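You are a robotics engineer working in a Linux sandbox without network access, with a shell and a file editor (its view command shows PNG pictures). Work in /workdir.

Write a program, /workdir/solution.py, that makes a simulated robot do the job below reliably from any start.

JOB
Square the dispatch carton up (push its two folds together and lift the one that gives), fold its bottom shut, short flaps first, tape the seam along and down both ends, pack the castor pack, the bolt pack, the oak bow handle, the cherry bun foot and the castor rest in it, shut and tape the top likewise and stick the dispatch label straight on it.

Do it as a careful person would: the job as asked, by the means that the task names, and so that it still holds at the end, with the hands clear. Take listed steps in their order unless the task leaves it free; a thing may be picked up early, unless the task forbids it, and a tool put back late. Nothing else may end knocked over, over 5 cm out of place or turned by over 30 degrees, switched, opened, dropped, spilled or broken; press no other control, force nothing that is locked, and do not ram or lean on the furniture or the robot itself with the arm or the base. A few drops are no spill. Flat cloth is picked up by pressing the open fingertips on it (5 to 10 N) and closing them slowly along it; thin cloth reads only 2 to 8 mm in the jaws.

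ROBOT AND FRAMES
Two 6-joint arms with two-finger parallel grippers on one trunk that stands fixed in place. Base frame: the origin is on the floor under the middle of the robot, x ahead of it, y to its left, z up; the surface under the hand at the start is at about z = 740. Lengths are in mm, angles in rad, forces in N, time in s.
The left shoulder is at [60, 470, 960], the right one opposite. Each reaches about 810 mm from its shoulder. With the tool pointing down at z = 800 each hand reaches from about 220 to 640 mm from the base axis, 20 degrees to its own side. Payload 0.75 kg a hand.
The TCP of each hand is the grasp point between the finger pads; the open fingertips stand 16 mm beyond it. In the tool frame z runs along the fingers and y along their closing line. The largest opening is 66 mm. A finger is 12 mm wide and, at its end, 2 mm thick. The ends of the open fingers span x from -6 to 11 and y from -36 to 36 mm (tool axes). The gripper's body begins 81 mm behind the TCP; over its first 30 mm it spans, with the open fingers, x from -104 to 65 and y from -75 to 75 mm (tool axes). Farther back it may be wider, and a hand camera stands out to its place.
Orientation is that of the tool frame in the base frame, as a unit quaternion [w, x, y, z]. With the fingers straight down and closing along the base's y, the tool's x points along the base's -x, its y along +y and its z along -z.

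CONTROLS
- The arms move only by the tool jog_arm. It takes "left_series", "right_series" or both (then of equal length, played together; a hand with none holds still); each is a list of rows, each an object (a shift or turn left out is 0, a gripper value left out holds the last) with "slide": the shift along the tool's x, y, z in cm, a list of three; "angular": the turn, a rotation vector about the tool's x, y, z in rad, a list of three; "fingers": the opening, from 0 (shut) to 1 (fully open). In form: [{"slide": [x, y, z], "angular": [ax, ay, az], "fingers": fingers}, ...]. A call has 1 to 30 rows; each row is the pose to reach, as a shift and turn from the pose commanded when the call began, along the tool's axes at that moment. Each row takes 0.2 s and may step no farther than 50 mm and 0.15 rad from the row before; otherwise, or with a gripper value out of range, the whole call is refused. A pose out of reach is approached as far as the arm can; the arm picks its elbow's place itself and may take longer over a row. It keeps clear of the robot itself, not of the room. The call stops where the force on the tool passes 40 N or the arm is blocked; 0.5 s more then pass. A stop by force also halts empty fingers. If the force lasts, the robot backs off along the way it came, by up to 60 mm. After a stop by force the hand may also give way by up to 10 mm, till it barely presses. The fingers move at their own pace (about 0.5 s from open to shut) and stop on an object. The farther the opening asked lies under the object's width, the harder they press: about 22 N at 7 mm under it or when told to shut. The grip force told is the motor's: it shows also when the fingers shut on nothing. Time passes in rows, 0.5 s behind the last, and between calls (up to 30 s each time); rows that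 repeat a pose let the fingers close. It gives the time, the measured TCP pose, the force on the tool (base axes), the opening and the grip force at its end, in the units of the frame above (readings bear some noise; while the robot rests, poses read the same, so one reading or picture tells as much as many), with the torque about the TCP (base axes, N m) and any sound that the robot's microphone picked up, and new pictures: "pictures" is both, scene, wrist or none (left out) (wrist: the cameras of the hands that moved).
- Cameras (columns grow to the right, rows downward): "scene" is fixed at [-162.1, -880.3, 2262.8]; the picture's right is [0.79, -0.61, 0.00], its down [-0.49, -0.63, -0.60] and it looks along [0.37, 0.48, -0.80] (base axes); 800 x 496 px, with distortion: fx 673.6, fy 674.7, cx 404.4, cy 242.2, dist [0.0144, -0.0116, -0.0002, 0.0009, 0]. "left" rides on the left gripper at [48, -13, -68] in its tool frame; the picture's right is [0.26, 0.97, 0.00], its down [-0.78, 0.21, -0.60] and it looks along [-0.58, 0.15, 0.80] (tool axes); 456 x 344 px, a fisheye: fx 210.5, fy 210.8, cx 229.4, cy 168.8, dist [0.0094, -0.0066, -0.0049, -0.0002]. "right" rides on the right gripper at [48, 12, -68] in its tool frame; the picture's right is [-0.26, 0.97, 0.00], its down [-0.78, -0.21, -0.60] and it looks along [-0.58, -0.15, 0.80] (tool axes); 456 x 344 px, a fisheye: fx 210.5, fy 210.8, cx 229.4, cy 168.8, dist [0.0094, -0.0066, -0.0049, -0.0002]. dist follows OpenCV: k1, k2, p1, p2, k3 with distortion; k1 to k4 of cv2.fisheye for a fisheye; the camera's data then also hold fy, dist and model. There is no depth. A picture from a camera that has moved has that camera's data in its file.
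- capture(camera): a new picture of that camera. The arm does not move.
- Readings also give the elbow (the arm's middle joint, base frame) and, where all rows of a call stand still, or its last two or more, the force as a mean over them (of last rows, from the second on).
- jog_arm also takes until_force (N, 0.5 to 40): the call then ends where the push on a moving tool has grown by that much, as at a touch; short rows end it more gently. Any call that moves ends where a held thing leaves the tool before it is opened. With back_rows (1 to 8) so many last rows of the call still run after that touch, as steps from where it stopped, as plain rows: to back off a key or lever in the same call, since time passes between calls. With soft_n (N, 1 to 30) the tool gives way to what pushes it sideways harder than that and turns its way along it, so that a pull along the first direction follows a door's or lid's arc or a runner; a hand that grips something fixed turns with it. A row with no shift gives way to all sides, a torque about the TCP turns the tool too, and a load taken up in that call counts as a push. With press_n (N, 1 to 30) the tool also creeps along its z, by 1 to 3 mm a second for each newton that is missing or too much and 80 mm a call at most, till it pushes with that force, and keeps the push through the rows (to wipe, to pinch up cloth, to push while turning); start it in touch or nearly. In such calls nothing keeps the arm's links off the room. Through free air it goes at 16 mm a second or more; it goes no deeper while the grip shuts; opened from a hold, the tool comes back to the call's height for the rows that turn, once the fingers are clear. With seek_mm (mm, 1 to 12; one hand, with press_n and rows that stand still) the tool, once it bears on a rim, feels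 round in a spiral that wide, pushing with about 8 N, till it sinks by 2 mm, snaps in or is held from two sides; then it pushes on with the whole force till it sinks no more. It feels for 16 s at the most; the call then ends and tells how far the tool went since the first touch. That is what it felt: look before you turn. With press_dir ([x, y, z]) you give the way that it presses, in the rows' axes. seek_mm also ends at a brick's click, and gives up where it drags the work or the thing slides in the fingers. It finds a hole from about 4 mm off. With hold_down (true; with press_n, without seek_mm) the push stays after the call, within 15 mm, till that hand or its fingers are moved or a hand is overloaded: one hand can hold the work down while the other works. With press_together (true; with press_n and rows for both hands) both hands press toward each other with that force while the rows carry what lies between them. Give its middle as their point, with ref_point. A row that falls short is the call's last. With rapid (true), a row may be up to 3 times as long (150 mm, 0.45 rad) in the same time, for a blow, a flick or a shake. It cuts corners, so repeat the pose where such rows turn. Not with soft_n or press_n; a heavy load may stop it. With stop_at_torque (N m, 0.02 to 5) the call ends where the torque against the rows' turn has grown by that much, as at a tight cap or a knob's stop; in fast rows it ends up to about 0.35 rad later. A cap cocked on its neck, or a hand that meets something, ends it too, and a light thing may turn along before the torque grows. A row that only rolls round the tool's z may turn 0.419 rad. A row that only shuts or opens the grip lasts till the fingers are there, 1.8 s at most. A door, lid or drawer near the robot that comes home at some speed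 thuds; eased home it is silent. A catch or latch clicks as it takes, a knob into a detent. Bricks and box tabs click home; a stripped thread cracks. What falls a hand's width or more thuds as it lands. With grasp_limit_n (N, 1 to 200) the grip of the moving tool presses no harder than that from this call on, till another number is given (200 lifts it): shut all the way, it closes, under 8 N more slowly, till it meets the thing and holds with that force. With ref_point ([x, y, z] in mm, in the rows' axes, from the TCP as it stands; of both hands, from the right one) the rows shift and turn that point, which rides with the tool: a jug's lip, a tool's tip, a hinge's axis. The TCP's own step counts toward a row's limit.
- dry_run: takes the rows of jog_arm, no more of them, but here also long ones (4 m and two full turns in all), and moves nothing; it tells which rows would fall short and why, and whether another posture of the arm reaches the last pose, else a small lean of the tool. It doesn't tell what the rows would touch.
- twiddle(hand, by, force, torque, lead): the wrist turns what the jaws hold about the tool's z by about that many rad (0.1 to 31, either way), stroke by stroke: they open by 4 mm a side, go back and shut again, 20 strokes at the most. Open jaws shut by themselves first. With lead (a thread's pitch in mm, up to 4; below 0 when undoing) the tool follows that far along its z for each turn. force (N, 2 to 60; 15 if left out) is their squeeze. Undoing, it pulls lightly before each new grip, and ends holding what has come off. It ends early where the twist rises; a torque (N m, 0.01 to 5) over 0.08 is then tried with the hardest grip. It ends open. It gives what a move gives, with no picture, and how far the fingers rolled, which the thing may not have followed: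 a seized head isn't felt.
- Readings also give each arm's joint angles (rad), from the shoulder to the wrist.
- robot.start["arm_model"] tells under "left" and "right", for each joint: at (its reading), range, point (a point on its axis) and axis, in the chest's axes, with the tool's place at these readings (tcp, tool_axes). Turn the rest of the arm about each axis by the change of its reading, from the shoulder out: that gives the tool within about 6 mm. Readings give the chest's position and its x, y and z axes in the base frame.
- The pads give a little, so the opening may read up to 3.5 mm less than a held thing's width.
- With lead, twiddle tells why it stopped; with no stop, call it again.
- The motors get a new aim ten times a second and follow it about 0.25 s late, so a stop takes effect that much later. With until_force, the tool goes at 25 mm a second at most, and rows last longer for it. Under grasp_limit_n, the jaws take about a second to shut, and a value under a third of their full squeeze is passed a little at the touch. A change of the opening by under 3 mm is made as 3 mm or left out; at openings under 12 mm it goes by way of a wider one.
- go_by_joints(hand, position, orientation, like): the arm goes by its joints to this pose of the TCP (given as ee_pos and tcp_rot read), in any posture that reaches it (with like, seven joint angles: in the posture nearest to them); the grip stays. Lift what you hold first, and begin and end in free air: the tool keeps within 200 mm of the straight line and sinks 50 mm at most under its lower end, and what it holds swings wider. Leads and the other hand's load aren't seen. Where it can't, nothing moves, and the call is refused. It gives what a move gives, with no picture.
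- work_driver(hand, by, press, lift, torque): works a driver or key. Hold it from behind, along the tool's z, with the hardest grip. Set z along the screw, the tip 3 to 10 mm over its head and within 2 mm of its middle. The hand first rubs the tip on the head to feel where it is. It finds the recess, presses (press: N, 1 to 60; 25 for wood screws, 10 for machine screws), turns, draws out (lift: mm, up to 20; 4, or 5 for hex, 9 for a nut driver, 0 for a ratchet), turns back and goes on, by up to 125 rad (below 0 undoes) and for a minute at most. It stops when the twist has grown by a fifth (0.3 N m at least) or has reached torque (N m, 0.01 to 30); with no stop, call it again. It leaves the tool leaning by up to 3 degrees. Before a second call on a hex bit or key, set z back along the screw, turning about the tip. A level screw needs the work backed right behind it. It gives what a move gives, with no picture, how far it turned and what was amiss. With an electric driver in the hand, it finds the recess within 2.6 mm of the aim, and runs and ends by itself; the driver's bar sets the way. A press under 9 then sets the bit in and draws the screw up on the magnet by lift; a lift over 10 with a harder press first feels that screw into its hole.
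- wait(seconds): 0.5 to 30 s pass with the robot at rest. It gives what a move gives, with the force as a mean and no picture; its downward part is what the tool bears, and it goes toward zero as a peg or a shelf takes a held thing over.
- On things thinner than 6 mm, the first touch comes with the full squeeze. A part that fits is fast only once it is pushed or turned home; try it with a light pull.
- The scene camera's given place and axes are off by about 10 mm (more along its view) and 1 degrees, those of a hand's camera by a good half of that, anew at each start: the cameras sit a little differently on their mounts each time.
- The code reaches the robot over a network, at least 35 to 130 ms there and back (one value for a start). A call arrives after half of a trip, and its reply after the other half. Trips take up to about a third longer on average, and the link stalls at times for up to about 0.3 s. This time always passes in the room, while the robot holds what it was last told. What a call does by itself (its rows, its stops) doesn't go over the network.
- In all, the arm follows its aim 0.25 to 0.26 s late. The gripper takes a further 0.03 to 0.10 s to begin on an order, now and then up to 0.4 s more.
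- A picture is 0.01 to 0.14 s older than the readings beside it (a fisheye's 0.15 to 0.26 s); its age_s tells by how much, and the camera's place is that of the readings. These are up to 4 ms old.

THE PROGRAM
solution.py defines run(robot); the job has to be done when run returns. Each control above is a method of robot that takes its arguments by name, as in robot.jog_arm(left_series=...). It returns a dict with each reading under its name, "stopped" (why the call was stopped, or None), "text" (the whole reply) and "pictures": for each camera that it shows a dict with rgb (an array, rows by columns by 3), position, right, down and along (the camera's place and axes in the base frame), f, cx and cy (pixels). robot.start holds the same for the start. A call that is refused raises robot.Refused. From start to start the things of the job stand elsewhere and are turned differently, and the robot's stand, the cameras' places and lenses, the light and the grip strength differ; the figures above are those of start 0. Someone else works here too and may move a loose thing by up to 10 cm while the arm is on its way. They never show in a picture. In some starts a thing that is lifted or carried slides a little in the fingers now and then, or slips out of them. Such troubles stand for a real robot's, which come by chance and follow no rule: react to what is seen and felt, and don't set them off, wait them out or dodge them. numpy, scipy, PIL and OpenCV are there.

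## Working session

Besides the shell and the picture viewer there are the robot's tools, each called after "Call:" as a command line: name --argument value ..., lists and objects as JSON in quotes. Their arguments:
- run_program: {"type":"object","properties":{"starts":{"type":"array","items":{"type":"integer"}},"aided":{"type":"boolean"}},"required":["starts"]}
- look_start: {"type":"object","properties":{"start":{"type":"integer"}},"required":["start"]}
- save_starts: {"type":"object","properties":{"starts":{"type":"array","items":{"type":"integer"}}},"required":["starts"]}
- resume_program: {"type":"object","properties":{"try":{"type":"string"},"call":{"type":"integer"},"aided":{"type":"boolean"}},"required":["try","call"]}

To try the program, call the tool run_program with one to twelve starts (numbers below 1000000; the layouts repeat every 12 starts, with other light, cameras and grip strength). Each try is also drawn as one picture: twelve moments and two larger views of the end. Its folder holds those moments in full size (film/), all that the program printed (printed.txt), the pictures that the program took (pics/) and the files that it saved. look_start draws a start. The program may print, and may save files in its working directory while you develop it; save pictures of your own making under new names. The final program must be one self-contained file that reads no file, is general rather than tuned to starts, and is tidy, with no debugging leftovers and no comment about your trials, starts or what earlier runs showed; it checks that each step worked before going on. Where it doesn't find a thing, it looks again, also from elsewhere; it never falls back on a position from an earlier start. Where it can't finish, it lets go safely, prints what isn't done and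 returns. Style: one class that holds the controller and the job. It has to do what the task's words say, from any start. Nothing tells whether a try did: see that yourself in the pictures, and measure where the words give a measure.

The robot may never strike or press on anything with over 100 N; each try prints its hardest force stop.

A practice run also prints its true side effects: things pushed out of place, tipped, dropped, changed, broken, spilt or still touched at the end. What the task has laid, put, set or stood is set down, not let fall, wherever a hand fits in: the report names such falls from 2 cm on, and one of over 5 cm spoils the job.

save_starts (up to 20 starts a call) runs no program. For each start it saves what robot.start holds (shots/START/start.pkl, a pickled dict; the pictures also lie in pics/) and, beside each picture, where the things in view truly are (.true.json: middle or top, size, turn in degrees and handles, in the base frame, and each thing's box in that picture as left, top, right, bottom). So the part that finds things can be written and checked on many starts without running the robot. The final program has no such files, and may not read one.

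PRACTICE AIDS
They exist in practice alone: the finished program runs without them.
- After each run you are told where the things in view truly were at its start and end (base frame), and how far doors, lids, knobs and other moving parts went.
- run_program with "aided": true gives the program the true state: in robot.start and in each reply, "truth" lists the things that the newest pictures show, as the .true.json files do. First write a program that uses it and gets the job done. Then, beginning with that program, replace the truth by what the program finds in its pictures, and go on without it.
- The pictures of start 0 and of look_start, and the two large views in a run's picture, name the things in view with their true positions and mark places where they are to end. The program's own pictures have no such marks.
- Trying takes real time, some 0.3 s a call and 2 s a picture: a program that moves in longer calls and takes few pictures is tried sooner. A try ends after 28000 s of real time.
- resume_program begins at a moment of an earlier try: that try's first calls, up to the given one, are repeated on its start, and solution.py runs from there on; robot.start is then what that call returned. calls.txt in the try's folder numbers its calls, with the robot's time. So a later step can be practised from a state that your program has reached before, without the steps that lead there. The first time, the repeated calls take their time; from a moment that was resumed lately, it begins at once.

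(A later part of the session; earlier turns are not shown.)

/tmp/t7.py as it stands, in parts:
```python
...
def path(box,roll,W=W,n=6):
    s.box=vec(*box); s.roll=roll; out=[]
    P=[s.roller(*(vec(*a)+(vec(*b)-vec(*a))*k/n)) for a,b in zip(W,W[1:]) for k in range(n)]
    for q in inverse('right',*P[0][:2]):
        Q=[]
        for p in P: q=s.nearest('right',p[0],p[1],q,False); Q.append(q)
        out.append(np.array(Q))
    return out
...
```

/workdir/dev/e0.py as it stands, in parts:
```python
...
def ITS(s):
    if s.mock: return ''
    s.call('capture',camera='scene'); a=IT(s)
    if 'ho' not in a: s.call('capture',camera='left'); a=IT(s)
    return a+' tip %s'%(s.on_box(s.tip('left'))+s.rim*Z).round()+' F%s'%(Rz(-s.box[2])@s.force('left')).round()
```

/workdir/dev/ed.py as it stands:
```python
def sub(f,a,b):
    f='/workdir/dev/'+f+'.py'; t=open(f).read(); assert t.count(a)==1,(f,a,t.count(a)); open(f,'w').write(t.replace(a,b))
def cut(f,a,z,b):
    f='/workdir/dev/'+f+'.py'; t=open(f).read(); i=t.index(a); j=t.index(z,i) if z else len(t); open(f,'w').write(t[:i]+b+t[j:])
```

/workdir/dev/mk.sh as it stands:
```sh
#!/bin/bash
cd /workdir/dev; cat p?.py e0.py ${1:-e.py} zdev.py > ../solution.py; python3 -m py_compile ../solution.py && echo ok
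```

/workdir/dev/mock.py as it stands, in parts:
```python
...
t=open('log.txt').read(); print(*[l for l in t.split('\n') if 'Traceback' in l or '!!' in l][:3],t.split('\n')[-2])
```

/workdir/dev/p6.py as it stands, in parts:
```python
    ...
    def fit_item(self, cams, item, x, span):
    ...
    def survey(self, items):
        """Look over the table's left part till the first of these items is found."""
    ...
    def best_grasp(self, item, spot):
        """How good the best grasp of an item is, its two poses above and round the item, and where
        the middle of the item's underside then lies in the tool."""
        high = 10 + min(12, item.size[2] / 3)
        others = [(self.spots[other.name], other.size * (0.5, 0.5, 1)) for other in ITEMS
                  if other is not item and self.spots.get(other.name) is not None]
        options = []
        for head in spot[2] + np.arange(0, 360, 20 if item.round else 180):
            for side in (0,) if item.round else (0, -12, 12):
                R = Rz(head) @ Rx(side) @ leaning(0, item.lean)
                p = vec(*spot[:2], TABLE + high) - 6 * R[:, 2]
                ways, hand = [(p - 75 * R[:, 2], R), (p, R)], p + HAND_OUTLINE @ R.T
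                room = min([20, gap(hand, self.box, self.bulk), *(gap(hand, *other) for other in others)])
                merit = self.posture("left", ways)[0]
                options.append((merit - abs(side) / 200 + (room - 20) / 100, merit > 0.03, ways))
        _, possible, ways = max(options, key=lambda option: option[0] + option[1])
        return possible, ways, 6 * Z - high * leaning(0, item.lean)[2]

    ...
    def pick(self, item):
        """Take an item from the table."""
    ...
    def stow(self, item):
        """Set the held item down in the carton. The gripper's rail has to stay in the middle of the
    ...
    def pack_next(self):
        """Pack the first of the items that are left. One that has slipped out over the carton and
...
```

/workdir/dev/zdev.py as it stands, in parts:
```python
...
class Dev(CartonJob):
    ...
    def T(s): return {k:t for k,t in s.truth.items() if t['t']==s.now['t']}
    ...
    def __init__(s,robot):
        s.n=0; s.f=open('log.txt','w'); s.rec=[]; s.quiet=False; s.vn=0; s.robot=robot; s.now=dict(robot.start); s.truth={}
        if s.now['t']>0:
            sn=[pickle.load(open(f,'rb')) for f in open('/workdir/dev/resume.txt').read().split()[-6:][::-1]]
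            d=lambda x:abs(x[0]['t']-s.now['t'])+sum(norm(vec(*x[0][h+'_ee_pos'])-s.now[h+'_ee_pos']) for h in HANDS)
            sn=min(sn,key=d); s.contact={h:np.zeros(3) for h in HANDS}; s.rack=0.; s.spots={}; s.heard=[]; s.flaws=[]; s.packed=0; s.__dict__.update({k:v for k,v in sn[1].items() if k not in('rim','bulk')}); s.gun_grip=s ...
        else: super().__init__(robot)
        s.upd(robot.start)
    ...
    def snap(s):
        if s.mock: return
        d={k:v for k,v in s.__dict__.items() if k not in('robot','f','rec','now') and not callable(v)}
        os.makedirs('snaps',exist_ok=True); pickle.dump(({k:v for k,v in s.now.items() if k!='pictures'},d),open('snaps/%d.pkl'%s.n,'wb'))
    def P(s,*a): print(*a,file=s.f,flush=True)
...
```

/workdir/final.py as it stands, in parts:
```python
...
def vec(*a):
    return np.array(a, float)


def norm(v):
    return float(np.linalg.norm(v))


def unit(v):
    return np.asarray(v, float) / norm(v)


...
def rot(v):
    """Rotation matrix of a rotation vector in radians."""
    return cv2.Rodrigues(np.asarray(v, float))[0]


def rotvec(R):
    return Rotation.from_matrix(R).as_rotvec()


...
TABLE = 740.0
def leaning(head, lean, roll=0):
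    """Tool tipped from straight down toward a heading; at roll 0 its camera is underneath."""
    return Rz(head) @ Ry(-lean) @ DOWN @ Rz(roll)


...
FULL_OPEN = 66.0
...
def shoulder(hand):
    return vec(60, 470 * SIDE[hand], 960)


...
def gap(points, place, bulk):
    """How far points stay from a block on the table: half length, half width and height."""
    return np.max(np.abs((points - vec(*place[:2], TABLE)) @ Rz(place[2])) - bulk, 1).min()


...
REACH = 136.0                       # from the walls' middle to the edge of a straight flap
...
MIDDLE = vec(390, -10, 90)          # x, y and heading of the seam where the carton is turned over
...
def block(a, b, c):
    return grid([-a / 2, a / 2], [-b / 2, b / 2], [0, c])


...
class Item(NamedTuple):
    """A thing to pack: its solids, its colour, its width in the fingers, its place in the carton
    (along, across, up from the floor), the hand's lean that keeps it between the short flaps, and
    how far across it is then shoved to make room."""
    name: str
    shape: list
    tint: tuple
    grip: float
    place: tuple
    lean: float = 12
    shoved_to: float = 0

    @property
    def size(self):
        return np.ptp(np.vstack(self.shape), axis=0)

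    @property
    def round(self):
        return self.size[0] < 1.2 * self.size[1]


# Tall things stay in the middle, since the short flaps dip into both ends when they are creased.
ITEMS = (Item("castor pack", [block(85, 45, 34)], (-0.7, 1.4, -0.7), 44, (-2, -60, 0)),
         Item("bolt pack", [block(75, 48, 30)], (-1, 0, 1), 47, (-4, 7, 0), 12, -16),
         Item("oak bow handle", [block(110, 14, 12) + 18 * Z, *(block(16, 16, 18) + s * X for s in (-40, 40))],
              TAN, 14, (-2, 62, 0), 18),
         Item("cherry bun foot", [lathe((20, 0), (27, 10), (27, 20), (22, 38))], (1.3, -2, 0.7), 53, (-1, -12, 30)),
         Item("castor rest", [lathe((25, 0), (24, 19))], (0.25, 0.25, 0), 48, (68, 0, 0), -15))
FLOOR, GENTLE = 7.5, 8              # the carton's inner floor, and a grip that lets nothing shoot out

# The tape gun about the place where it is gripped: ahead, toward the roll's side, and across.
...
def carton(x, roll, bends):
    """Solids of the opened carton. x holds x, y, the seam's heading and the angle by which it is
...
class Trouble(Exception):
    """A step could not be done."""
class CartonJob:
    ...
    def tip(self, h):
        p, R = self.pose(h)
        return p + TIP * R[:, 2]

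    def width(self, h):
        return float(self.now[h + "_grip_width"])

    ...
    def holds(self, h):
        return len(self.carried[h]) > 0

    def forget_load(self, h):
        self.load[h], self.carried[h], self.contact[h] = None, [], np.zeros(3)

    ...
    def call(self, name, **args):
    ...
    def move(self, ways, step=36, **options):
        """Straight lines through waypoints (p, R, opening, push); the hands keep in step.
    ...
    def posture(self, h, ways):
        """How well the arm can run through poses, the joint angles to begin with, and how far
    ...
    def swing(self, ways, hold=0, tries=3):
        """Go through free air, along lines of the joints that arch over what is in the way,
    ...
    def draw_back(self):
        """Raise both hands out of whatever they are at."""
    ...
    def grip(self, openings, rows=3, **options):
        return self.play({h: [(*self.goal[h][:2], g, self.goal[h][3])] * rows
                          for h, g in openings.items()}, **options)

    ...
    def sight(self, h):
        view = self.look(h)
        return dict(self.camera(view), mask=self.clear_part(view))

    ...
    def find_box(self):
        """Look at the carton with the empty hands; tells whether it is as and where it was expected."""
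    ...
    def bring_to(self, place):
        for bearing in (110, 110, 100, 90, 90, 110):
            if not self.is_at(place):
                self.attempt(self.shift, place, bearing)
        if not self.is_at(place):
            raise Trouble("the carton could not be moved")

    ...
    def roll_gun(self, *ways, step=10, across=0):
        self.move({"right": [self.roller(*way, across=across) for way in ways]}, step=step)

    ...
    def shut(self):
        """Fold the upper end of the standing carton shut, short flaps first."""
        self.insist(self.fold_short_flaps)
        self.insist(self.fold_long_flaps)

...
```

```bash
cd /workdir; grep -n '!!' dev/p?.py; cat dev/final.py; cat dev/ed.py; grep -n -B3 -A8 'def attempt' dev/p1.py; grep -n -A14 'def insist' dev/p1.py
```

```text
dev/p1.py:311:            self.P('  !!', step.__name__, trouble)
dev/p1.py:321:                self.P('  !!', step.__name__, trouble)
dev/p3.py:142:                self.P('  !!', trouble)
dev/p6.py:186:                self.P('  !!', trouble)
dev/p8.py:33:            self.P('  !! bare')
"""Strip the development calls from dev/p?.py -> /workdir/final.py"""
import glob,re
src=''.join(open(f).read() for f in sorted(glob.glob('/workdir/dev/p?.py')))
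out=[]
for l in src.split('\n'):
    if re.match(r"\s*(self\.(P|show|showgun|showfit|init_job)\(|self\.cands =|if not look: self\.showgun)",l): continue
    l=re.sub(r"; (LB\(self|self\.showgun\().*$","",l)
    out.append(l)
src='\n'.join(out)
src=re.sub(r'\n\n\n+(    # -)',r'\n\n\1',src)
src=re.sub(r'([^\n])\n(    # ------|    def seat)',r'\1\n\n\2',src)
src=re.sub(r'except Trouble as trouble:\n(?!.*trouble)',r'except Trouble:\n',src) if 0 else src
L=src.split('\n')
for i,l in enumerate(L):
    if l.strip()=='except Trouble as trouble:':
        ind=len(l)-len(l.lstrip()); j=i+1
        while L[j].strip() and len(L[j])-len(L[j].lstrip())>ind: j+=1
        if not any('trouble' in k for k in L[i+1:j]): L[i]=l.replace(' as trouble','')
src='\n'.join(L).rstrip('\n')+'\n\n\ndef run(robot):\n    CartonJob(robot).run()\n'
open('/workdir/final.py','w').write(src)
def sub(f,a,b):
    f='/workdir/dev/'+f+'.py'; t=open(f).read(); assert t.count(a)==1,(f,a,t.count(a)); open(f,'w').write(t.replace(a,b))
def cut(f,a,z,b):
    f='/workdir/dev/'+f+'.py'; t=open(f).read(); i=t.index(a); j=t.index(z,i) if z else len(t); open(f,'w').write(t[:i]+b+t[j:])
303-        turn = Rz(SIDE[h] * max(0, -20 - SIDE[h] * heading(p - shoulder(h))))
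304-        self.swing({h: [(shoulder(h) + turn @ (p - shoulder(h)), turn @ R)]})
305-
306:    def attempt(self, step, *args):
307-        """Do a step; where it goes wrong, draw back and look at the carton."""
308-        try:
309-            step(*args)
310-        except Trouble as trouble:
311-            self.P('  !!', step.__name__, trouble)
312-            self.draw_back()
313-            self.find_box()
314-
315:    def insist(self, step, *args, tries=3):
316-        """Do a step; where it goes wrong, draw back and begin it anew."""
317-        for left in reversed(range(tries)):
318-            try:
319-                return step(*args)
320-            except Trouble as trouble:
321-                self.P('  !!', step.__name__, trouble)
322-                self.draw_back()
323-                if not left:
324-                    raise
325-                self.find_box()
326-
327-    def grip(self, openings, rows=3, **options):
328-        return self.play({h: [(*self.goal[h][:2], g, self.goal[h][3])] * rows
329-                          for h, g in openings.items()}, **options)
```

```bash
cd /workdir; cp -r dev keep/dev_v1 2>/dev/null; python3 - <<'EOF'
import sys; sys.path.insert(0,'/workdir/dev')
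from ed import *
sub('p1','''    def attempt(self, step, *args):''','''    def give_up_on(self, trouble):
        self.P('  !!', trouble)
        print(f"Setback at {self.now['t']:.0f} s: {trouble}.")
        self.draw_back()

    def attempt(self, step, *args):'''.replace('give_up_on','break_off'))
sub('p1','''            self.P('  !!', step.__name__, trouble)
            self.draw_back()
            self.find_box()
''','''            self.break_off(trouble)
            self.find_box()
''')
sub('p1','''                self.P('  !!', step.__name__, trouble)
                self.draw_back()
''','''                self.break_off(trouble)
''')
sub('p3','''                self.P('  !!', trouble)
                self.draw_back()
''','''                self.break_off(trouble)
''')
EOF
sed -n 180,196p dev/p6.py; grep -n -A18 'def tumble' dev/p4.py; grep -n -A16 'def start_tape' dev/p5.py; grep -n -A14 'def find_thing' dev/p5.py; cat dev/mock.py
```

```text
                    if self.spots[item.name] is None:
                        self.packed += int(over)
                        break
                    self.pick(item)
                self.stow(item)
            except Trouble as trouble:
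                self.P('  !!', trouble)
                over = gap(self.tip(h)[None], self.box, self.bulk + 100 * Z) < 0
                self.draw_back()
                if self.width(h) < item.grip - 8:
                    self.forget_load(h)
                self.find_box()
            if self.packed > done:
                break
        if self.packed == done:
            raise Trouble(f"the {item.name} could not be packed")
        self.spots[item.name] = None
50:    def tumble(self):
51-        """Tip the carton a quarter turn away from the robot, over an edge that stays on the
52-        table, and bring it back to MIDDLE."""
53-        start = self.roll
54-        edge, spot, tilt = {90: (vec(0, -88, REACH), (52, 0), 8), 180: (vec(0, 88, REACH), (-52, 0), 8),
55-                            270: (vec(0, 88, -53), (-52, 42), -14)}[start]
56-        pivot = vec(440, MIDDLE[1], TABLE)
57-        arc = [(pivot - Rz(90) @ Rx(roll) @ edge, 90, roll) for roll in range(start, start + 91, 10)]
58-        before, after = arc[0][0][2] - TABLE, arc[-1][0][2] - TABLE
59-        stages = [(*self.blend(vec(*arc[0][0][:2], 90), k, before + up), start, 0)
60-                  for k, up in ((0, 0), (0, 8), (0.5, 8), (1, 8))]
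61-        stages += [(*stage, 1.5) for stage in arc]
62-        stages += [(vec(x, MIDDLE[1], TABLE + after + up), 90, start + 90, 0)
63-                   for x, up in ((arc[-1][0][0], 6), (MIDDLE[0], 6), (MIDDLE[0], 0))]
64-        self.carry(stages, spot, tilt, 44)
65-        self.find_box()
66-
67-    def turn_to(self, roll):
68-        for _ in range(6):
130:    def start_tape(self):
131-        """Roll up the first end, ever harder till the tape is heard to unwind. The gun points at
132-        the wall, so that the push does not rock it in the fingers."""
133-        for push, across in ((5, -2), (8, -6), (10, 4)):
134-            self.roll_gun((-165, -52, -53), step=20, across=across)
135-            self.roll_gun((-135, -51, -53), (-135, -50, -53, (push, 1)), across=across)
136-            before = len(self.heard)
137-            self.roll_gun((-135, -43, -53, (push, 3)), (-135, -2, -53, (push, 3)), across=across)
138-            if "rip" in self.heard[before:]:
139-                self.roll_gun((-135, 7, -40, (push - 2, 3)), (-134, 14, -20, (2, 3)))
140-                return
141-            self.roll_gun((-155, -15, -45), across=across)
142-            self.measure_gun()
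143-        raise Trouble("the tape did not take")
144-
145-    def cut_tape(self):
146-        """Roll down the last end, where the push swivels the gun sideways, and lean it back onto
12:    def find_thing(self, name, model, tint, places):
13-        """Look for a thing of the table's right part at one place after the other."""
14-        for x, y in places:
15-            eye = vec(np.clip(x - 40, 330, 500), y, 1090)
16-            cams = self.peek(vec(x, y, TABLE + 40), {"right": eye}, 18)
17-            spot, share = max((self.locate(cams, model, vec(x + ahead, y, 0), tint, 120, 48)
18-                               for ahead in (-70, 70)), key=lambda found: found[1])
19-            self.P('   find', name, spot, share)
20-            if share > 0.65:
21-                return spot
22-        raise Trouble(f"the {name} was not found")
23-
24-    def find_gun(self):
25-        return self.find_thing("tape gun", gun_solids, TAN, ((450, -350), (540, -330), (380, -400), (480, -480)))
26-
"""mock.py START | mock.py RUNDIR CALL : kinematics only"""
import sys,os,pickle,json,glob,numpy as np
sys.path.insert(0,'/workdir'); import solution as S
from scipy.spatial.transform import Rotation as Rot
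class Refused(Exception): pass
class Mock:
    mock=True; Refused=Refused
    def __init__(s,a):
        k=a[0] if len(a)==1 else str(int(a[0].rstrip('/').split('start')[-1].split('_')[0])%12)
        s.layout=int(k); s.start=pickle.load(open(f'/workdir/shots/{k}/start.pkl','rb')); s.pics=s.start['pictures']
        s.start['truth']=list({t['name']:t for f in glob.glob(f'/workdir/shots/{k}/pics/*.true.json') for t in json.load(open(f))['things']}.values())
        s.cmd={}; s.seat={}
        for h in S.HANDS:
            p,R=s.pose(h); c=s.pics[h]; s.seat[h]=(R.T@(c['position']-p),R.T@np.array([c['right'],c['down'],c['along']]).T)
        if len(a)>1: f=f'{a[0]}/snaps/{a[1]}.pkl'; open('/workdir/dev/resume.txt','a').write(f+'\n'); sn=pickle.load(open(f,'rb')); s.start={**sn[0],'pictures':{}}
        s.now=dict(s.start); s.cmd={h:s.pose(h) for h in S.HANDS}
        if len(a)>1: s.cmd=dict(sn[1]['sent'])
    def pose(s,h):
        w,x,y,z=s.start[h+'_tcp_rot']; return np.array(s.start[h+'_ee_pos']),Rot.from_quat([x,y,z,w]).as_matrix()
    def put(s,h,p,R,q=None):
        q=S.CartonJob.nearest(h,p,R,np.delete(np.array(s.now[h+'_joint angles']),2) if q is None else q,False)
        x,y,z,w=Rot.from_matrix(R).as_quat(); s.now.update({h+'_ee_pos':list(p),h+'_tcp_rot':[w,x,y,z],h+'_joint angles':list(np.insert(q,2,0))})
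    def out(s,dt,**k): s.now['t']+=dt; return {**s.now,'stopped':None,'text':'','pictures':{},'heard':'rip, snap',**k}
    def jog_arm(s,**a):
        for h in S.HANDS:
            rows=a.get(h+'_series')
            if not rows: continue
            assert len(rows)<=30; n=len(rows); p0,R0=last=s.cmd[h]
            for r in rows:
                p,R=p0+R0@np.array(r['slide'])*10,R0@S.rot(r['angular'])
                assert S.norm(p-last[0])<=50 and S.norm(S.rotvec(R@last[1].T))<=.15; last=p,R; s.put(h,p,R); s.now[h+'_grip_width']=r['fingers']*66
            s.cmd[h]=last
        return s.out(.2*n+.6)
    def go_by_joints(s,hand,position,orientation,like):
        w,x,y,z=orientation; s.cmd[hand]=np.array(position),Rot.from_quat([x,y,z,w]).as_matrix(); s.put(hand,*s.cmd[hand],np.delete(np.array(like),2)); return s.out(2)
    def wait(s,seconds): return s.out(seconds)
    def capture(s,camera):
        c=dict(s.pics[camera])
        if camera in s.cmd:
            p,R=s.cmd[camera]; c['position']=p+R@s.seat[camera][0]; c['right'],c['down'],c['along']=(R@s.seat[camera][1]).T
        return {'stopped':None,'text':'','pictures':{camera:c}}
a=[os.path.abspath(sys.argv[1]),sys.argv[2]] if len(sys.argv)>2 else sys.argv[1:]
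m=Mock(a); os.makedirs('/tmp/mock',exist_ok=True); os.chdir('/tmp/mock'); S.run(m)
t=open('log.txt').read(); print(*[l for l in t.split('\n') if 'Traceback' in l or '!!' in l][:3],t.split('\n')[-2])
```

```bash
cd /workdir; python3 - <<'EOF'
import sys; sys.path.insert(0,'/workdir/dev')
from ed import *
sub('p6','''                self.P('  !!', trouble)
                over = gap(self.tip(h)[None], self.box, self.bulk + 100 * Z) < 0
                self.draw_back()
''','''                over = gap(self.tip(h)[None], self.box, self.bulk + 100 * Z) < 0
                self.break_off(trouble)
''')
sub('p4','''        edge, spot, tilt = {90: (vec(0, -88, REACH), (52, 0), 8), 180: (vec(0, 88, REACH), (-52, 0), 8),
                            270: (vec(0, 88, -53), (-52, 42), -14)}[start]
        pivot = vec(440, MIDDLE[1], TABLE)
''','''        ahead, edge, spot, tilt = {90: (440, vec(0, -88, REACH), (52, 0), 8),
                                   180: (418, vec(0, 88, REACH), (-32, 0), 8),
                                   270: (425, vec(0, 88, -53), (-52, 42), -14)}[start]
        pivot = vec(ahead, MIDDLE[1], TABLE)
''')
sub('p5','self.roll_gun((-165, -52, -53), step=20','self.roll_gun((-153, -52, -53), step=20')
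EOF
cat > dev/e_drop.py <<'EOF'
def exp(s):
    h='left'
    rng=np.random.default_rng(int(s.now['t']*10))
    def truth(item):
        s.call('capture',camera='scene'); t=s.T().get(item.name)
        if not t: s.call('capture',camera='left'); t=s.T().get(item.name)
        return t and (t['centre'],t['yaw'],t['tilt'])
    for item in ITEMS[2:]+ITEMS[:2]:
        for up in (0,70,150):
            try:
                s.survey([item]+[i for i in ITEMS if i is not item])
                if s.spots[item.name] is None: s.P('NOT FOUND',s.n,item.name); break
                s.pick(item); p,R=s.goal[h][:2]; a=truth(item)
                home = shoulder(h)[:2] - p[:2]
                if up: s.move({h:[(vec(*(p[:2] + up/150*unit(home) * max(0, norm(home) - 480)),p[2]+up),R)]},step=25)
                s.grip({h:s.width(h)+3.5},3); s.forget_load(h); s.call('wait',seconds=1)
                s.P('DROP',s.n,item.name,60+up,a,'->',truth(item)); s.draw_back(); s.snap()
            except Trouble as t: s.P('FAIL',s.n,item.name,t,truth(item)); s.forget_load(h); s.draw_back()
EOF
sh dev/mk.sh; dev/mall 4 6 9; sh dev/mk.sh e_drop.py; ls runs/104_start78/snaps | sort -n | awk '$1+0>200 && $1+0<210' | tr '\n' ' '; python3 dev/mock.py runs/104_start78 206
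```

```text
ok
4 real 13 s, sim 681 s
6 real 13 s, sim 690 s
9 real 12 s, sim 699 s
ok
201.pkl 203.pkl 206.pkl 207.pkl 209.pkl real 129 s, sim 687 s
```

Call:
resume_program --try "104_start78" --call 206 --aided true

```text
start 78: the program ran to its end; ended at 828 s after 246 calls; force stops 0; side effects: spares glide was dropped, not set down; spares foot was dropped, not set down; spares bolts was dropped, not set down; spares handle was dropped, not set down; spares castors was dropped, not set down; castor pack was let fall 10 cm into its place; picture: runs/105_start78/film.png
truly, at the start (base frame, mm): castor pack middle [709.0, 243.0, 757.0], turned -111.0 degrees; dispatch carton inside top [445.0, 40.0, 828.0], turned -90.0 degrees; bolt pack middle [554.0, 308.0, 755.0], turned 55.0 degrees; oak bow handle middle [440.0, 267.0, 755.0], turned -149.0 degrees; cherry bun foot middle [407.0, 397.0, 759.0], turned -148.0 degrees; castor rest middle [327.0, 278.0, 749.0], turned -41.0 degrees; dispatch label middle [575.0, -490.0, 815.0], turned -90.0 degrees; label feeder middle [601.0, -490.0, 777.0], turned -90.0 degrees; dispatch carton left bottom flap middle [400.0, 75.0, 749.0], turned to 0.0 degrees (shut 90.0, open 0.0); dispatch carton front bottom flap middle [396.0, 40.0, 742.0], turned to 0.0 degrees (shut 90.0, open 0.0); dispatch carton left wall middle [490.0, 75.0, 749.0], turned to 2.0 degrees (shut 90.0, open 0.0); red tape gun middle [499.0, -349.0, 769.0], turned 0.0 degrees; dispatch carton left top flap middle [580.0, 75.0, 749.0], turned to 0.0 degrees (shut 90.0, open 0.0)
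truly, at the end (base frame, mm): dispatch carton middle [485.0, -18.0, 792.0], turned -90.0 degrees; castor pack middle [628.0, 274.0, 762.0], turned -105.0 degrees; dispatch carton inside top [398.0, -17.0, 748.0], turned -90.0 degrees; bolt pack middle [527.0, 319.0, 755.0], turned 54.0 degrees; oak bow handle middle [438.0, 271.0, 755.0], turned -151.0 degrees; cherry bun foot middle [405.0, 404.0, 759.0], turned -154.0 degrees; castor rest middle [358.0, 285.0, 749.0], turned -41.0 degrees; dispatch label middle [575.0, -490.0, 815.0], turned -90.0 degrees; dispatch carton right top flap middle [397.0, -137.0, 882.0], turned to -0.0 degrees (shut 90.0, open 0.0); dispatch carton back top flap middle [312.0, -12.0, 886.0], turned to 1.1 degrees (shut 90.0, open 0.0); dispatch carton front top flap middle [484.0, -18.0, 886.0], turned to 0.7 degrees (shut 90.0, open 0.0); dispatch carton left top flap middle [398.0, 107.0, 882.0], turned to -0.0 degrees (shut 90.0, open 0.0); dispatch carton right wall middle [397.0, -137.0, 792.0], turned to 91.4 degrees (shut 90.0, open 0.0); dispatch carton back wall middle [311.0, -12.0, 792.0], turned to 88.6 degrees (shut 90.0, open 0.0); dispatch carton right bottom flap middle [399.0, -94.0, 746.0], turned to 89.9 degrees (shut 90.0, open 0.0); dispatch carton back bottom flap middle [354.0, -12.0, 742.0], turned to 90.1 degrees (shut 90.0, open 0.0)
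truly, parts that move: dispatch carton left bottom flap turns from 90 (shut) to 0 (open) degrees: 0 at the start, 0 to 147.4 on the way, 89.9 at the end; dispatch carton front bottom flap turns from 90 (shut) to 0 (open) degrees: 0 at the start, 0 to 90.3 on the way, 90.2 at the end; dispatch carton left wall turns from 90 (shut) to 0 (open) degrees: 2 at the start, 2 to 135 on the way, 91.4 at the end; dispatch carton left top flap turns from 90 (shut) to 0 (open) degrees: 0 at the start, 0 to 0 on the way, -0 at the end; dispatch carton back bottom flap turns from 90 (shut) to 0 (open) degrees: 0 at the start, 0 to 90.3 on the way, 90.1 at the end; dispatch carton right bottom flap turns from 90 (shut) to 0 (open) degrees: -0 at the start, -0 to 146.9 on the way, 89.9 at the end; dispatch carton right wall turns from 90 (shut) to 0 (open) degrees: 2 at the start, 2 to 135 on the way, 91.4 at the end; dispatch carton back wall turns from 90 (shut) to 0 (open) degrees: 178 at the start, 45 to 178 on the way, 88.6 at the end
```

```bash
cd /workdir; cp keep/final_v1.py solution.py; grep -E 'DROP|FAIL|NOT|Trace' runs/105_start78/log.txt | cut -c1-200
```

```text
DROP 218 oak bow handle 60 ([439.0, 267.0, 814.0], -150.0, 1) -> ([439.0, 266.0, 755.0], -150.0, 0)
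DROP 235 oak bow handle 130 ([438.0, 266.0, 814.0], -150.0, 1) -> ([439.0, 268.0, 755.0], -150.0, 0)
DROP 252 oak bow handle 210 ([438.0, 269.0, 811.0], -150.0, 0) -> ([438.0, 271.0, 755.0], -151.0, 0)
FAIL 265 cherry bun foot a move ended early: stopped in row 4 (left hand): the held thing left the tool; the commanded pose is now the measured one ([405.0, 399.0, 759.0], -154.0, 0)
DROP 282 cherry bun foot 130 ([405.0, 399.0, 821.0], -154.0, 0) -> ([405.0, 401.0, 759.0], -154.0, 0)
DROP 299 cherry bun foot 210 ([405.0, 402.0, 821.0], -154.0, 0) -> ([405.0, 404.0, 759.0], -154.0, 0)
DROP 315 castor rest 60 ([332.0, 278.0, 812.0], -41.0, 1) -> ([338.0, 280.0, 749.0], -41.0, 0)
DROP 332 castor rest 130 ([343.0, 280.0, 809.0], -42.0, 0) -> ([354.0, 285.0, 749.0], -41.0, 0)
DROP 349 castor rest 210 ([356.0, 283.0, 811.0], -42.0, 0) -> ([358.0, 285.0, 749.0], -41.0, 0)
DROP 371 castor pack 60 ([640.0, 266.0, 807.0], -110.0, 1) -> ([640.0, 266.0, 757.0], -110.0, 0)
DROP 388 castor pack 130 ([639.0, 266.0, 808.0], -109.0, 1) -> ([628.0, 274.0, 762.0], -105.0, 90)
FAIL 398 castor pack the castor pack is not where it was ([628.0, 274.0, 762.0], -105.0, 90)
DROP 414 bolt pack 60 ([554.0, 308.0, 811.0], 55.0, 0) -> ([554.0, 307.0, 755.0], 55.0, 0)
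DROP 431 bolt pack 130 ([553.0, 307.0, 812.0], 54.0, 0) -> ([541.0, 312.0, 755.0], 54.0, 0)
DROP 448 bolt pack 210 ([539.0, 314.0, 813.0], 54.0, 0) -> ([527.0, 319.0, 755.0], 54.0, 0)
```

```bash
cd /workdir; grep -n -A36 '^class Item' dev/p0.py | head -5; grep -n -A30 'def pick' dev/p6.py; grep -n -A6 'def stow' dev/p6.py;  grep -n 'packed' dev/*.py | cut -c1-170
```

```text
345:class Item(NamedTuple):
346-    """A thing to pack: its solids, its colour, its width in the fingers, its place in the carton
347-    (along, across, up from the floor), the hand's lean that keeps it between the short flaps, and
348-    how far across it is then shoved to make room."""
349-    name: str
93:    def pick(self, item):
94-        """Take an item from the table."""
95-        h, spot = "left", self.spots[item.name]
96-        for _ in range(5):
97-            possible, ways, _ = self.best_grasp(item, spot)
98-            if not possible:
99-                home = unit(shoulder(h) * (1, 1, 0) - spot * (1, 1, 0))
100-                far = next((far for far in range(10, 200, 10) if self.best_grasp(item, spot + far * home)[0]), 150)
101-                spot = self.pull_closer(item, spot, far + 15)
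102-                continue
103-            self.swing({h: [(*ways[0], FULL_OPEN), ways[1]]}, hold=1)
104-            before = spot
105-            spot, share = self.fit_item([self.sight(h)], item, spot, 36)
106-            if share < 0.45:
107-                raise Trouble(f"the {item.name} is not where it was")
108-            possible, (above, (p, R)), sole = self.best_grasp(item, spot)
109-            if possible and norm(spot[:2] - before[:2]) < 15 and norm(rotvec(R @ self.goal[h][1].T)) < 1:
110-                break
111-        else:
112-            raise Trouble(f"the {item.name} is out of reach")
113-        self.move({h: [above, (p, R)]}, step=15)
114-        if self.pose(h)[0][2] > p[2] + 8:
115-            raise Trouble(f"a finger came down on the {item.name}")
116-        self.grip({h: 0}, 6, grasp_limit_n=GENTLE)
117-        self.P('   grip %.1f' % self.width(h), self.now['left_finger_force'], self.pose(h)[0] - p)
118-        if abs(self.width(h) - item.grip) > 7:
119-            self.grip({h: FULL_OPEN})
120-            raise Trouble(f"the {item.name} was not gripped properly")
121-        self.carried[h] = sole + grid([-55, 55], [-25, 25], [0])
122-        self.move({h: [(p + 60 * Z, R)]}, step=15)
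123-
124:    def stow(self, item):
125-        """Set the held item down in the carton. The gripper's rail has to stay in the middle of the
126-        opening, so the hand tilts to reach the sides."""
127-        h, (along, across, base), half = "left", item.place, item.size[1] / 2
128-        sole = self.carried[h].mean(0)
129-        rail = vec(0, 0, -96) - sole
130-        tilt = min(range(36), key=lambda t: abs(norm(rail) * sind(t) + half * (1 - cosd(t)) - abs(across)))
dev/p1.py:25:        self.packed = 0                                   # how many of them are in the carton
dev/p6.py:160:        self.packed += 1
dev/p6.py:173:        h, done, over = "left", self.packed, False
dev/p6.py:181:                        self.packed += int(over)
dev/p6.py:191:            if self.packed > done:
dev/p6.py:193:        if self.packed == done:
dev/p6.py:194:            raise Trouble(f"the {item.name} could not be packed")
dev/p6.py:199:        while self.packed < len(ITEMS):
dev/p8.py:86:        print(f"Not done: {'; '.join(self.flaws)}." if self.flaws else "The carton is packed, taped and labelled.")
dev/zdev.py:15:            sn=min(sn,key=d); s.contact={h:np.zeros(3) for h in HANDS}; s.rack=0.; s.spots={}; s.heard=[]; s.flaws=[]; s.packed=0; s.__dict__.update({k:v f
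```

```bash
cd /workdir; python3 - <<'EOF'
import sys; sys.path.insert(0,'/workdir/dev')
from ed import *
sub('p0','''    (along, across, up from the floor), the hand's lean that keeps it between the short flaps, and
    how far across it is then shoved to make room."""''','''    (along, across), the hand's lean that keeps it between the short flaps, how far across it is
    then shoved to make room, and the item that it stands on."""''')
sub('p0','''    shoved_to: float = 0
''','''    shoved_to: float = 0
    on: str = ""
''')
sub('p0','''        return self.size[0] < 1.2 * self.size[1]
''','''        return self.size[0] < 1.2 * self.size[1]

    @property
    def boxy(self):
        return len(self.shape) == 1 and not self.round

    @property
    def tipped(self):
        """A pack as it is on its other side, where a fall can leave it."""
        length, width, height = self.size
        return self._replace(shape=[block(length, height, width)], grip=height - 1)
''')
sub('p0','44, (-2, -60, 0))','44, (-2, -60))')
sub('p0','(-4, 7, 0), 12, -16','(-4, 7), 12, -16')
sub('p0','(-2, 62, 0), 18','(-2, 62), 18')
sub('p0','''(1.3, -2, 0.7), 53, (-1, -12, 30)),''','''(1.3, -2, 0.7), 53, (-1, -12),
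              on="bolt pack"),''')
sub('p0','(68, 0, 0), -15','(68, 0), -15')
sub('p1','self.packed = 0                                   # how many of them are in the carton','self.packed = {}                                  # those in the carton, with their heights')
sub('p6','''        """Take an item from the table."""''','''        """Take an item from the table; returns it as it lay."""''')
sub('p6','''            before = spot
            spot, share = self.fit_item([self.sight(h)], item, spot, 36)
''','''            before, cams = spot, [self.sight(h)]
            spot, share = self.fit_item(cams, item, before, 36)
            if item.boxy and share < 0.65:
                other, rival = self.fit_item(cams, item.tipped, before, 36)
                if rival > max(0.6, share + 0.1):
                    item, spot, share = item.tipped, other, rival
''')
sub('p6','''        self.move({h: [(p + 60 * Z, R)]}, step=15)

''','''        self.move({h: [(p + 60 * Z, R)]}, step=15)
        return item

''')
sub('p6','''        h, (along, across, base), half = "left", item.place, item.size[1] / 2
''','''        h, (along, across), base, half = "left", item.place, self.packed.get(item.on, 0), item.size[1] / 2
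''')
sub('p6','        self.packed += 1\n','        self.packed[item.name] = item.size[2]\n')
EOF
sed -n 172,212p dev/p6.py; grep -h '   item' runs/097*/log.txt runs/104*/log.txt | awk '{for(i=1;i<=NF;i++) if($i~/^q0|^q1/) print $3,$4,$i}' | grep -E 'castor p|bolt' | awk '{print $NF}' | sort | uniq -c | tr '\n' ' '
```

```text
        self.trim[h] = np.zeros(6)
        self.P(self.n, item.name, IT(self))

    def pack_next(self):
        """Pack the first of the items that are left. One that has slipped out over the carton and
        is nowhere on the table is in the carton."""
        h, done, over = "left", self.packed, False
        item = ITEMS[done]
        for attempt in range(6):
            try:
                if not self.holds(h):
                    if attempt or self.spots.get(item.name) is None:
                        self.survey(ITEMS[done:])
                    if self.spots[item.name] is None:
                        self.packed += int(over)
                        break
                    self.pick(item)
                self.stow(item)
            except Trouble as trouble:
                over = gap(self.tip(h)[None], self.box, self.bulk + 100 * Z) < 0
                self.break_off(trouble)
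                if self.width(h) < item.grip - 8:
                    self.forget_load(h)
                self.find_box()
            if self.packed > done:
                break
        if self.packed == done:
            raise Trouble(f"the {item.name} could not be packed")
        self.spots[item.name] = None

    def pack(self):
        self.bring_to(MIDDLE)
        while self.packed < len(ITEMS):
            self.pack_next()
        self.grip({"left": FULL_OPEN}, 1, grasp_limit_n=200)
        self.find_box()
      1 q0.60       1 q0.67       2 q0.69       1 q0.70       2 q0.72       1 q0.73       1 q0.76       2 q0.77       1 q0.80       2 q0.81       1 q0.82       1 q0.85       2 q0.86       1 q0.88       4 q0.89       9 q0.90 
```

```bash
cd /workdir; python3 - <<'EOF'
import sys; sys.path.insert(0,'/workdir/dev')
from ed import *
sub('p6','other is not item and','other.name != item.name and')
sub('p6','''    def pick(self, item):
        """Take an item from the table; returns it as it lay."""''','''    def close_in(self, item):
        """Bring the hand over an item, where a close look confirms it; returns the item as it lies."""''')
sub('p6','''            possible, (above, (p, R)), sole = self.best_grasp(item, spot)
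            if possible and norm(spot[:2] - before[:2]) < 15 and norm(rotvec(R @ self.goal[h][1].T)) < 1:
                break
        else:
            raise Trouble(f"the {item.name} is out of reach")
''','''            possible, (_, (_, R)), _ = self.best_grasp(item, spot)
            if possible and norm(spot[:2] - before[:2]) < 15 and norm(rotvec(R @ self.goal[h][1].T)) < 1:
                self.spots[item.name] = spot
                return item
        raise Trouble(f"the {item.name} is out of reach")

    def pick(self, item):
        h, (_, (above, (p, R)), sole) = "left", self.best_grasp(item, self.spots[item.name])
''')
sub('p6','''step=15)
        return item
''','''step=15)
''')
cut('p6','    def pack_next(self):','        self.grip({"left": FULL_OPEN}, 1, grasp_limit_n=200)','''    def pack_item(self, item):
        """An item that has slipped out over the carton and is nowhere on the table is in the carton."""
        h, over = "left", False
        for attempt in range(6):
            try:
                if not self.holds(h):
                    if attempt or self.spots.get(item.name) is None:
                        self.survey(ITEMS[len(self.packed):])
                    if self.spots[item.name] is None:
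                        if over:
                            self.packed[item.name] = item.size[2]
                        break
                    item = self.close_in(item)
                    self.pick(item)
                self.stow(item)
            except Trouble as trouble:
                over = gap(self.tip(h)[None], self.box, self.bulk + 100 * Z) < 0
                self.break_off(trouble)
                if self.width(h) < item.grip - 8:
                    self.forget_load(h)
                self.find_box()
            if item.name in self.packed:
                break
        if item.name not in self.packed:
            raise Trouble(f"the {item.name} could not be packed")
        self.spots[item.name] = None

    def pack(self):
        self.bring_to(MIDDLE)
        for item in ITEMS:
            self.pack_item(item)
''')
sub('zdev',"s.gun_grip=s.gun_grip if","s.packed=s.packed or {}; s.gun_grip=s.gun_grip if")
EOF
cat > dev/e_x.py <<'EOF'
def exp(s):
    h='left'; s.draw_back(); s.find_box()
    s.pack_item(ITEMS[0]); s.P(ITS(s))
    item=ITEMS[1]; s.survey(ITEMS[1:]); s.close_in(item); s.pick(item); p,R=s.goal[h][:2]
    a=R[:,0]*(1,1,0); tip=rot(unit(a)*np.radians(30))
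    if s.posture(h,[(p,R),(p,tip@tip@R)])[2]<s.posture(h,[(p,R),(p,tip.T@tip.T@R)])[2]: tip=tip.T
    s.move({h:[(p+20*Z,tip@tip@R),(p-25*Z,tip@tip@rot(rotvec(tip)*.3)@R)]},step=15); s.grip({h:66}); s.forget_load(h); s.draw_back()
    s.call('capture',camera='scene'); s.P('bolt',s.truth['bolt pack']); s.spots[item.name]=None
    for item in ITEMS[1:]: s.pack_item(item); s.P(ITS(s))
    s.grip({"left": FULL_OPEN}, 1, grasp_limit_n=200); s.find_box(); s.shut(); s.P(ITS(s))
EOF
sh dev/mk.sh; dev/mall 6; sh dev/mk.sh e_x.py; head -3 runs/105_start78/calls.txt; ls runs/105_start78/snaps | sort -n | awk '$1+0>386 && $1+0<394' | tr '\n' ' '; python3 dev/mock.py runs/105_start78 391
```

```text
ok
6 real 14 s, sim 690 s
ok
1 0.9 s go_by_joints
2 1.7 s go_by_joints
3 5.9 s jog_arm
387.pkl 390.pkl 392.pkl 393.pkl Traceback (most recent call last):
  File "/workdir/dev/mock.py", line 43, in <module>
    m=Mock(a); os.makedirs('/tmp/mock',exist_ok=True); os.chdir('/tmp/mock'); S.run(m)
  File "/workdir/dev/mock.py", line 15, in __init__
    if len(a)>1: f=f'{a[0]}/snaps/{a[1]}.pkl'; open('/workdir/dev/resume.txt','a').write(f+'\n'); sn=pickle.load(open(f,'rb')); s.start={**sn[0],'pictures':{}}
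                                                                                                                 ~~~~^^^^^^^^
FileNotFoundError: [Errno 2] No such file or directory: '/workdir/runs/105_start78/snaps/391.pkl'
```

```bash
cd /workdir; sed -i '$d' dev/resume.txt; python3 dev/mock.py runs/105_start78 390; sed -n 386,392p runs/105_start78/calls.txt; grep -E '^(DROP|FAIL) 3[89]' runs/105_start78/log.txt | cut -c1-60
```

```text
real 16 s, sim 952 s
386 705.1 s jog_arm
387 706.3 s jog_arm
388 707.9 s wait
389 707.9 s capture
390 710.9 s jog_arm
391 711.6 s go_by_joints
392 712.4 s go_by_joints
DROP 388 castor pack 130 ([639.0, 266.0, 808.0], -109.0, 1) 
FAIL 398 castor pack the castor pack is not where it was ([6
```

Call:
resume_program --try "105_start78" --call 390 --aided true

```text
start 78: the program ran to its end; ended at 768 s after 32 calls; force stops 0; side effects: spares bolts is still touched; spares glide was dropped, not set down; spares foot was dropped, not set down; spares handle was dropped, not set down; oak bow handle was let fall 20 cm into its place; cherry bun foot was let fall 29 cm into its place; picture: runs/106_start78/film.png
truly, at the start (base frame, mm): castor pack middle [709.0, 243.0, 757.0], turned -111.0 degrees; dispatch carton inside top [445.0, 40.0, 828.0], turned -90.0 degrees; bolt pack middle [554.0, 308.0, 755.0], turned 55.0 degrees; oak bow handle middle [440.0, 267.0, 755.0], turned -149.0 degrees; cherry bun foot middle [407.0, 397.0, 759.0], turned -148.0 degrees; castor rest middle [327.0, 278.0, 749.0], turned -41.0 degrees; dispatch label middle [575.0, -490.0, 815.0], turned -90.0 degrees; label feeder middle [601.0, -490.0, 777.0], turned -90.0 degrees; dispatch carton left bottom flap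 middle [400.0, 75.0, 749.0], turned to 0.0 degrees (shut 90.0, open 0.0); dispatch carton front bottom flap middle [396.0, 40.0, 742.0], turned to 0.0 degrees (shut 90.0, open 0.0); dispatch carton left wall middle [490.0, 75.0, 749.0], turned to 2.0 degrees (shut 90.0, open 0.0); red tape gun middle [499.0, -349.0, 769.0], turned 0.0 degrees; dispatch carton left top flap middle [580.0, 75.0, 749.0], turned to 0.0 degrees (shut 90.0, open 0.0)
truly, at the end (base frame, mm): dispatch carton middle [485.0, -18.0, 792.0], turned -90.0 degrees; castor pack middle [455.0, -16.0, 770.0], turned -91.0 degrees; dispatch carton inside top [398.0, -17.0, 748.0], turned -90.0 degrees; bolt pack middle [551.0, 300.0, 820.0], turned 54.0 degrees; oak bow handle middle [437.0, 271.0, 755.0], turned -151.0 degrees; cherry bun foot middle [405.0, 400.0, 759.0], turned -146.0 degrees; castor rest middle [355.0, 285.0, 749.0], turned -44.0 degrees; dispatch label middle [575.0, -490.0, 815.0], turned -90.0 degrees; dispatch carton right top flap middle [397.0, -137.0, 882.0], turned to -0.0 degrees (shut 90.0, open 0.0); dispatch carton back top flap middle [312.0, -12.0, 886.0], turned to 1.1 degrees (shut 90.0, open 0.0); dispatch carton left wall middle [398.0, 107.0, 792.0], turned to 91.4 degrees (shut 90.0, open 0.0); dispatch carton left top flap middle [398.0, 107.0, 882.0], turned to -0.0 degrees (shut 90.0, open 0.0); dispatch carton front top flap middle [484.0, -18.0, 886.0], turned to 0.7 degrees (shut 90.0, open 0.0); dispatch carton right wall middle [397.0, -137.0, 792.0], turned to 91.4 degrees (shut 90.0, open 0.0); dispatch carton left bottom flap middle [397.0, 64.0, 746.0], turned to 89.9 degrees (shut 90.0, open 0.0); dispatch carton back wall middle [311.0, -12.0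, 792.0], turned to 88.6 degrees (shut 90.0, open 0.0)
truly, parts that move: dispatch carton left bottom flap turns from 90 (shut) to 0 (open) degrees: 0 at the start, 0 to 89.9 on the way, 89.9 at the end; dispatch carton front bottom flap turns from 90 (shut) to 0 (open) degrees: 0 at the start, 0 to 90.2 on the way, 90.2 at the end; dispatch carton left wall turns from 90 (shut) to 0 (open) degrees: 2 at the start, 2 to 91.4 on the way, 91.4 at the end; dispatch carton left top flap turns from 90 (shut) to 0 (open) degrees: 0 at the start, 0 to 0 on the way, -0 at the end; dispatch carton right top flap turns from 90 (shut) to 0 (open) degrees: -0 at the start, -0 to -0 on the way, -0 at the end; dispatch carton back top flap turns from 90 (shut) to 0 (open) degrees: 1.1 at the start, 1.1 to 1.1 on the way, 1.1 at the end; dispatch carton front top flap turns from 90 (shut) to 0 (open) degrees: 0.7 at the start, 0.7 to 0.7 on the way, 0.7 at the end; dispatch carton right wall turns from 90 (shut) to 0 (open) degrees: 91.4 at the start, 91.4 to 91.4 on the way, 91.4 at the end
```

```bash
cd /workdir; tail -14 runs/106_start78/log.txt | cut -c1-220
```

```text
resumed 390 1.9
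   fit 396 [393.2 -14.   91.1   1.9] q0.87 err [-4.8  1.   1.1] [-2.1  0.2 -1.5] [0.3 0.7 0.1]
   item 398 castor p [622.8 274.2  79.2] q0.89 err [-6.2  2.2] 1.2
   grip 35.4 7.9 [ 4.1 -1.3  4.4]
   fit 403 [393.5 -13.6  91.2   0.6] q0.80 err [-4.5  1.4  1.2]
   down [-1.   0.4  0.7]
410 castor pack pc [-1, -57, 30] y-1 t90
pc [-1, -57, 30] y-1 t90 tip [  0.  -0. 235.] F[ 0.  0. -2.]
   item 418 bolt pac [543.9 311.5  56.5] q0.90 err [-10.1   3.5] 1.5
   grip 47.6 8.7 [-0.8 -0.3 -1.5]
  >> 422 left hand out of reach, approached as far as the arm can: row 10 (row 10: the arm can't take that pose from this posture; short by 4.0 mm and 0.035 ra
Traceback run:2077 exp:1958 move:662 play:2064 play:634 Trouble('a move ended early: the arm fell short')
real 74 s, sim 768 s
```

```bash
cd /workdir; cat > dev/e_x.py <<'EOF'
def exp(s):
    h='left'; item=ITEMS[1]; p,R=s.goal[h][:2]
    R=leaning(-30,12); p=vec(480,210,TABLE+110); a=unit(R[:,0]*(1,1,0))
    ways=max(([(p,R),(p-40*Z,rot(a*np.radians(k*50))@R),(p-62*Z,rot(a*np.radians(k*58))@R)] for k in(1,-1)),key=lambda w:s.posture(h,w)[2])
    s.P('margin',s.posture(h,ways)[2]); s.swing({h:ways}); s.move({h:ways[1:]},step=15); s.grip({h:66}); s.forget_load(h); s.draw_back()
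    s.call('capture',camera='scene'); s.P('bolt',s.truth['bolt pack']); s.spots[item.name]=None
    for item in ITEMS[1:]: s.pack_item(item); s.P(ITS(s))
    s.grip({"left": FULL_OPEN}, 1, grasp_limit_n=200); s.find_box(); s.shut(); s.P(ITS(s))
EOF
sh dev/mk.sh e_x.py; ls runs/106_start78/snaps | sort -n | tail -4 | tr '\n' ' '; python3 dev/mock.py runs/106_start78 421; grep margin /tmp/mock/log.txt
```

```text
ok
417.pkl 419.pkl 420.pkl 421.pkl real 8 s, sim 962 s
margin 0.25
```

Call:
resume_program --try "106_start78" --call 421 --aided true

```text
start 78: the program ran to its end; ended at 978 s after 115 calls; force stops 0; side effects: none; picture: runs/107_start78/film.png
truly, at the start (base frame, mm): castor pack middle [709.0, 243.0, 757.0], turned -111.0 degrees; dispatch carton inside top [445.0, 40.0, 828.0], turned -90.0 degrees; bolt pack middle [554.0, 308.0, 755.0], turned 55.0 degrees; oak bow handle middle [440.0, 267.0, 755.0], turned -149.0 degrees; cherry bun foot middle [407.0, 397.0, 759.0], turned -148.0 degrees; castor rest middle [327.0, 278.0, 749.0], turned -41.0 degrees; dispatch label middle [575.0, -490.0, 815.0], turned -90.0 degrees; label feeder middle [601.0, -490.0, 777.0], turned -90.0 degrees; dispatch carton left bottom flap middle [400.0, 75.0, 749.0], turned to 0.0 degrees (shut 90.0, open 0.0); dispatch carton front bottom flap middle [396.0, 40.0, 742.0], turned to 0.0 degrees (shut 90.0, open 0.0); dispatch carton left wall middle [490.0, 75.0, 749.0], turned to 2.0 degrees (shut 90.0, open 0.0); red tape gun middle [499.0, -349.0, 769.0], turned 0.0 degrees; dispatch carton left top flap middle [580.0, 75.0, 749.0], turned to 0.0 degrees (shut 90.0, open 0.0)
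truly, at the end (base frame, mm): dispatch carton middle [481.0, -33.0, 792.0], turned -44.0 degrees; dispatch label middle [575.0, -490.0, 815.0], turned -90.0 degrees; dispatch carton back top flap middle [380.0, -130.0, 870.0], turned to 50.8 degrees (shut 90.0, open 0.0); dispatch carton front top flap middle [457.0, -58.0, 869.0], turned to 53.3 degrees (shut 90.0, open 0.0); dispatch carton left top flap middle [361.0, -40.0, 840.0], turned to 88.6 degrees (shut 90.0, open 0.0); dispatch carton right top flap middle [476.0, -148.0, 840.0], turned to 88.6 degrees (shut 90.0, open 0.0); dispatch carton left wall middle [331.0, -9.0, 792.0], turned to 91.4 degrees (shut 90.0, open 0.0); dispatch carton back wall middle [356.0, -154.0, 792.0], turned to 88.6 degrees (shut 90.0, open 0.0); dispatch carton right wall middle [506.0, -179.0, 792.0], turned to 91.4 degrees (shut 90.0, open 0.0); dispatch carton right bottom flap middle [476.0, -148.0, 745.0], turned to 89.7 degrees (shut 90.0, open 0.0); red tape gun middle [498.0, -350.0, 769.0], turned -1.0 degrees; label feeder middle [601.0, -490.0, 777.0], turned -90.0 degrees
truly, parts that move: dispatch carton left bottom flap turns from 90 (shut) to 0 (open) degrees: 0 at the start, 0 to 89.9 on the way, 89.7 at the end; dispatch carton front bottom flap turns from 90 (shut) to 0 (open) degrees: 0 at the start, 0 to 90.2 on the way, 90.1 at the end; dispatch carton left wall turns from 90 (shut) to 0 (open) degrees: 2 at the start, 2 to 91.4 on the way, 91.4 at the end; dispatch carton left top flap turns from 90 (shut) to 0 (open) degrees: 0 at the start, 0 to 147 on the way, 88.6 at the end; dispatch carton right top flap turns from 90 (shut) to 0 (open) degrees: -0 at the start, -0 to 147 on the way, 88.6 at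 the end; dispatch carton back top flap turns from 90 (shut) to 0 (open) degrees: 1.1 at the start, -1.5 to 90.3 on the way, 50.8 at the end; dispatch carton front top flap turns from 90 (shut) to 0 (open) degrees: 0.7 at the start, 0.6 to 90.3 on the way, 53.3 at the end; dispatch carton right wall turns from 90 (shut) to 0 (open) degrees: 91.4 at the start, 91.4 to 91.4 on the way, 91.4 at the end
```

```bash
cd /workdir; grep -E '^bolt|^pc|^pb|!!|Trace|item|grip' runs/107_start78/log.txt | cut -c1-220
```

```text
bolt {'name': 'bolt pack', 'centre': [480.0, 180.0, 755.0], 'size': [75.0, 48.0, 30.0], 'yaw': -26.0, 'tilt': 0, 'foot_top_z': [740.0, 770.0], 't': 778.7}
   item 434 bolt pac [473.7 184.  155.6] q0.90 err [-6.3  4. ] 1.6
   grip 50.8 8.2 [1.8 0.5 1.8]
pc [-2, -64, 30] y-4 t90 | pb [-8, -21, 21] y-6 t3 tip [ -1.   1. 222.] F[-4. -3.  1.]
   item 451 oak bow  [426.6 271.8  30.7] q0.82 err [-10.4   0.8] 1.7
   grip 13.9 6.8 [-5.1  1.2 -3.3]
pc [-2, -64, 30] y-4 t90 | pb [-8, -21, 21] y-6 t3 | ho [3, 34, 15] y-1 t90 tip [  1.   1. 227.] F[-3. -3.  0.]
   item 466 cherry b [395.5 401.2   0. ] q0.90 err [-9.5  1.2] -34.0
   grip 52.2 8.6 [-4.4 -0.1 -2.7]
pc [-2, -64, 30] y-4 t90 | pb [-8, -21, 21] y-6 t3 | ho [3, 34, 15] y-1 t90 | fc [6, -7, 54] y-45 t3 tip [  2.   3. 229.] F[-1. -1. -1.]
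   item 481 castor r [345.2 287.   -0. ] q0.90 err [-9.8  2. ] 44.0
   grip 49.0 8.5 [-2.9  1.8 -2. ]
pc [-2, -64, 30] y-4 t90 | pb [-8, -21, 21] y-6 t3 | ho [-6, 35, 15] y-1 t90 | fc [6, -7, 54] y-45 t3 | rc [58, 1, 25] y-4 t24 tip [  5.   4. 216.] F[-4. -3.  1.]
pc [-2, -64, 30] y-4 t90 | pb [-7, -20, 20] y-6 t3 | ho [-6, 35, 15] y-1 t90 | fc [6, -7, 54] y-45 t3 | rc [61, -2, 17] y-16 t0 tip [122. -74. 261.] F[-3.  0. -0.]
```

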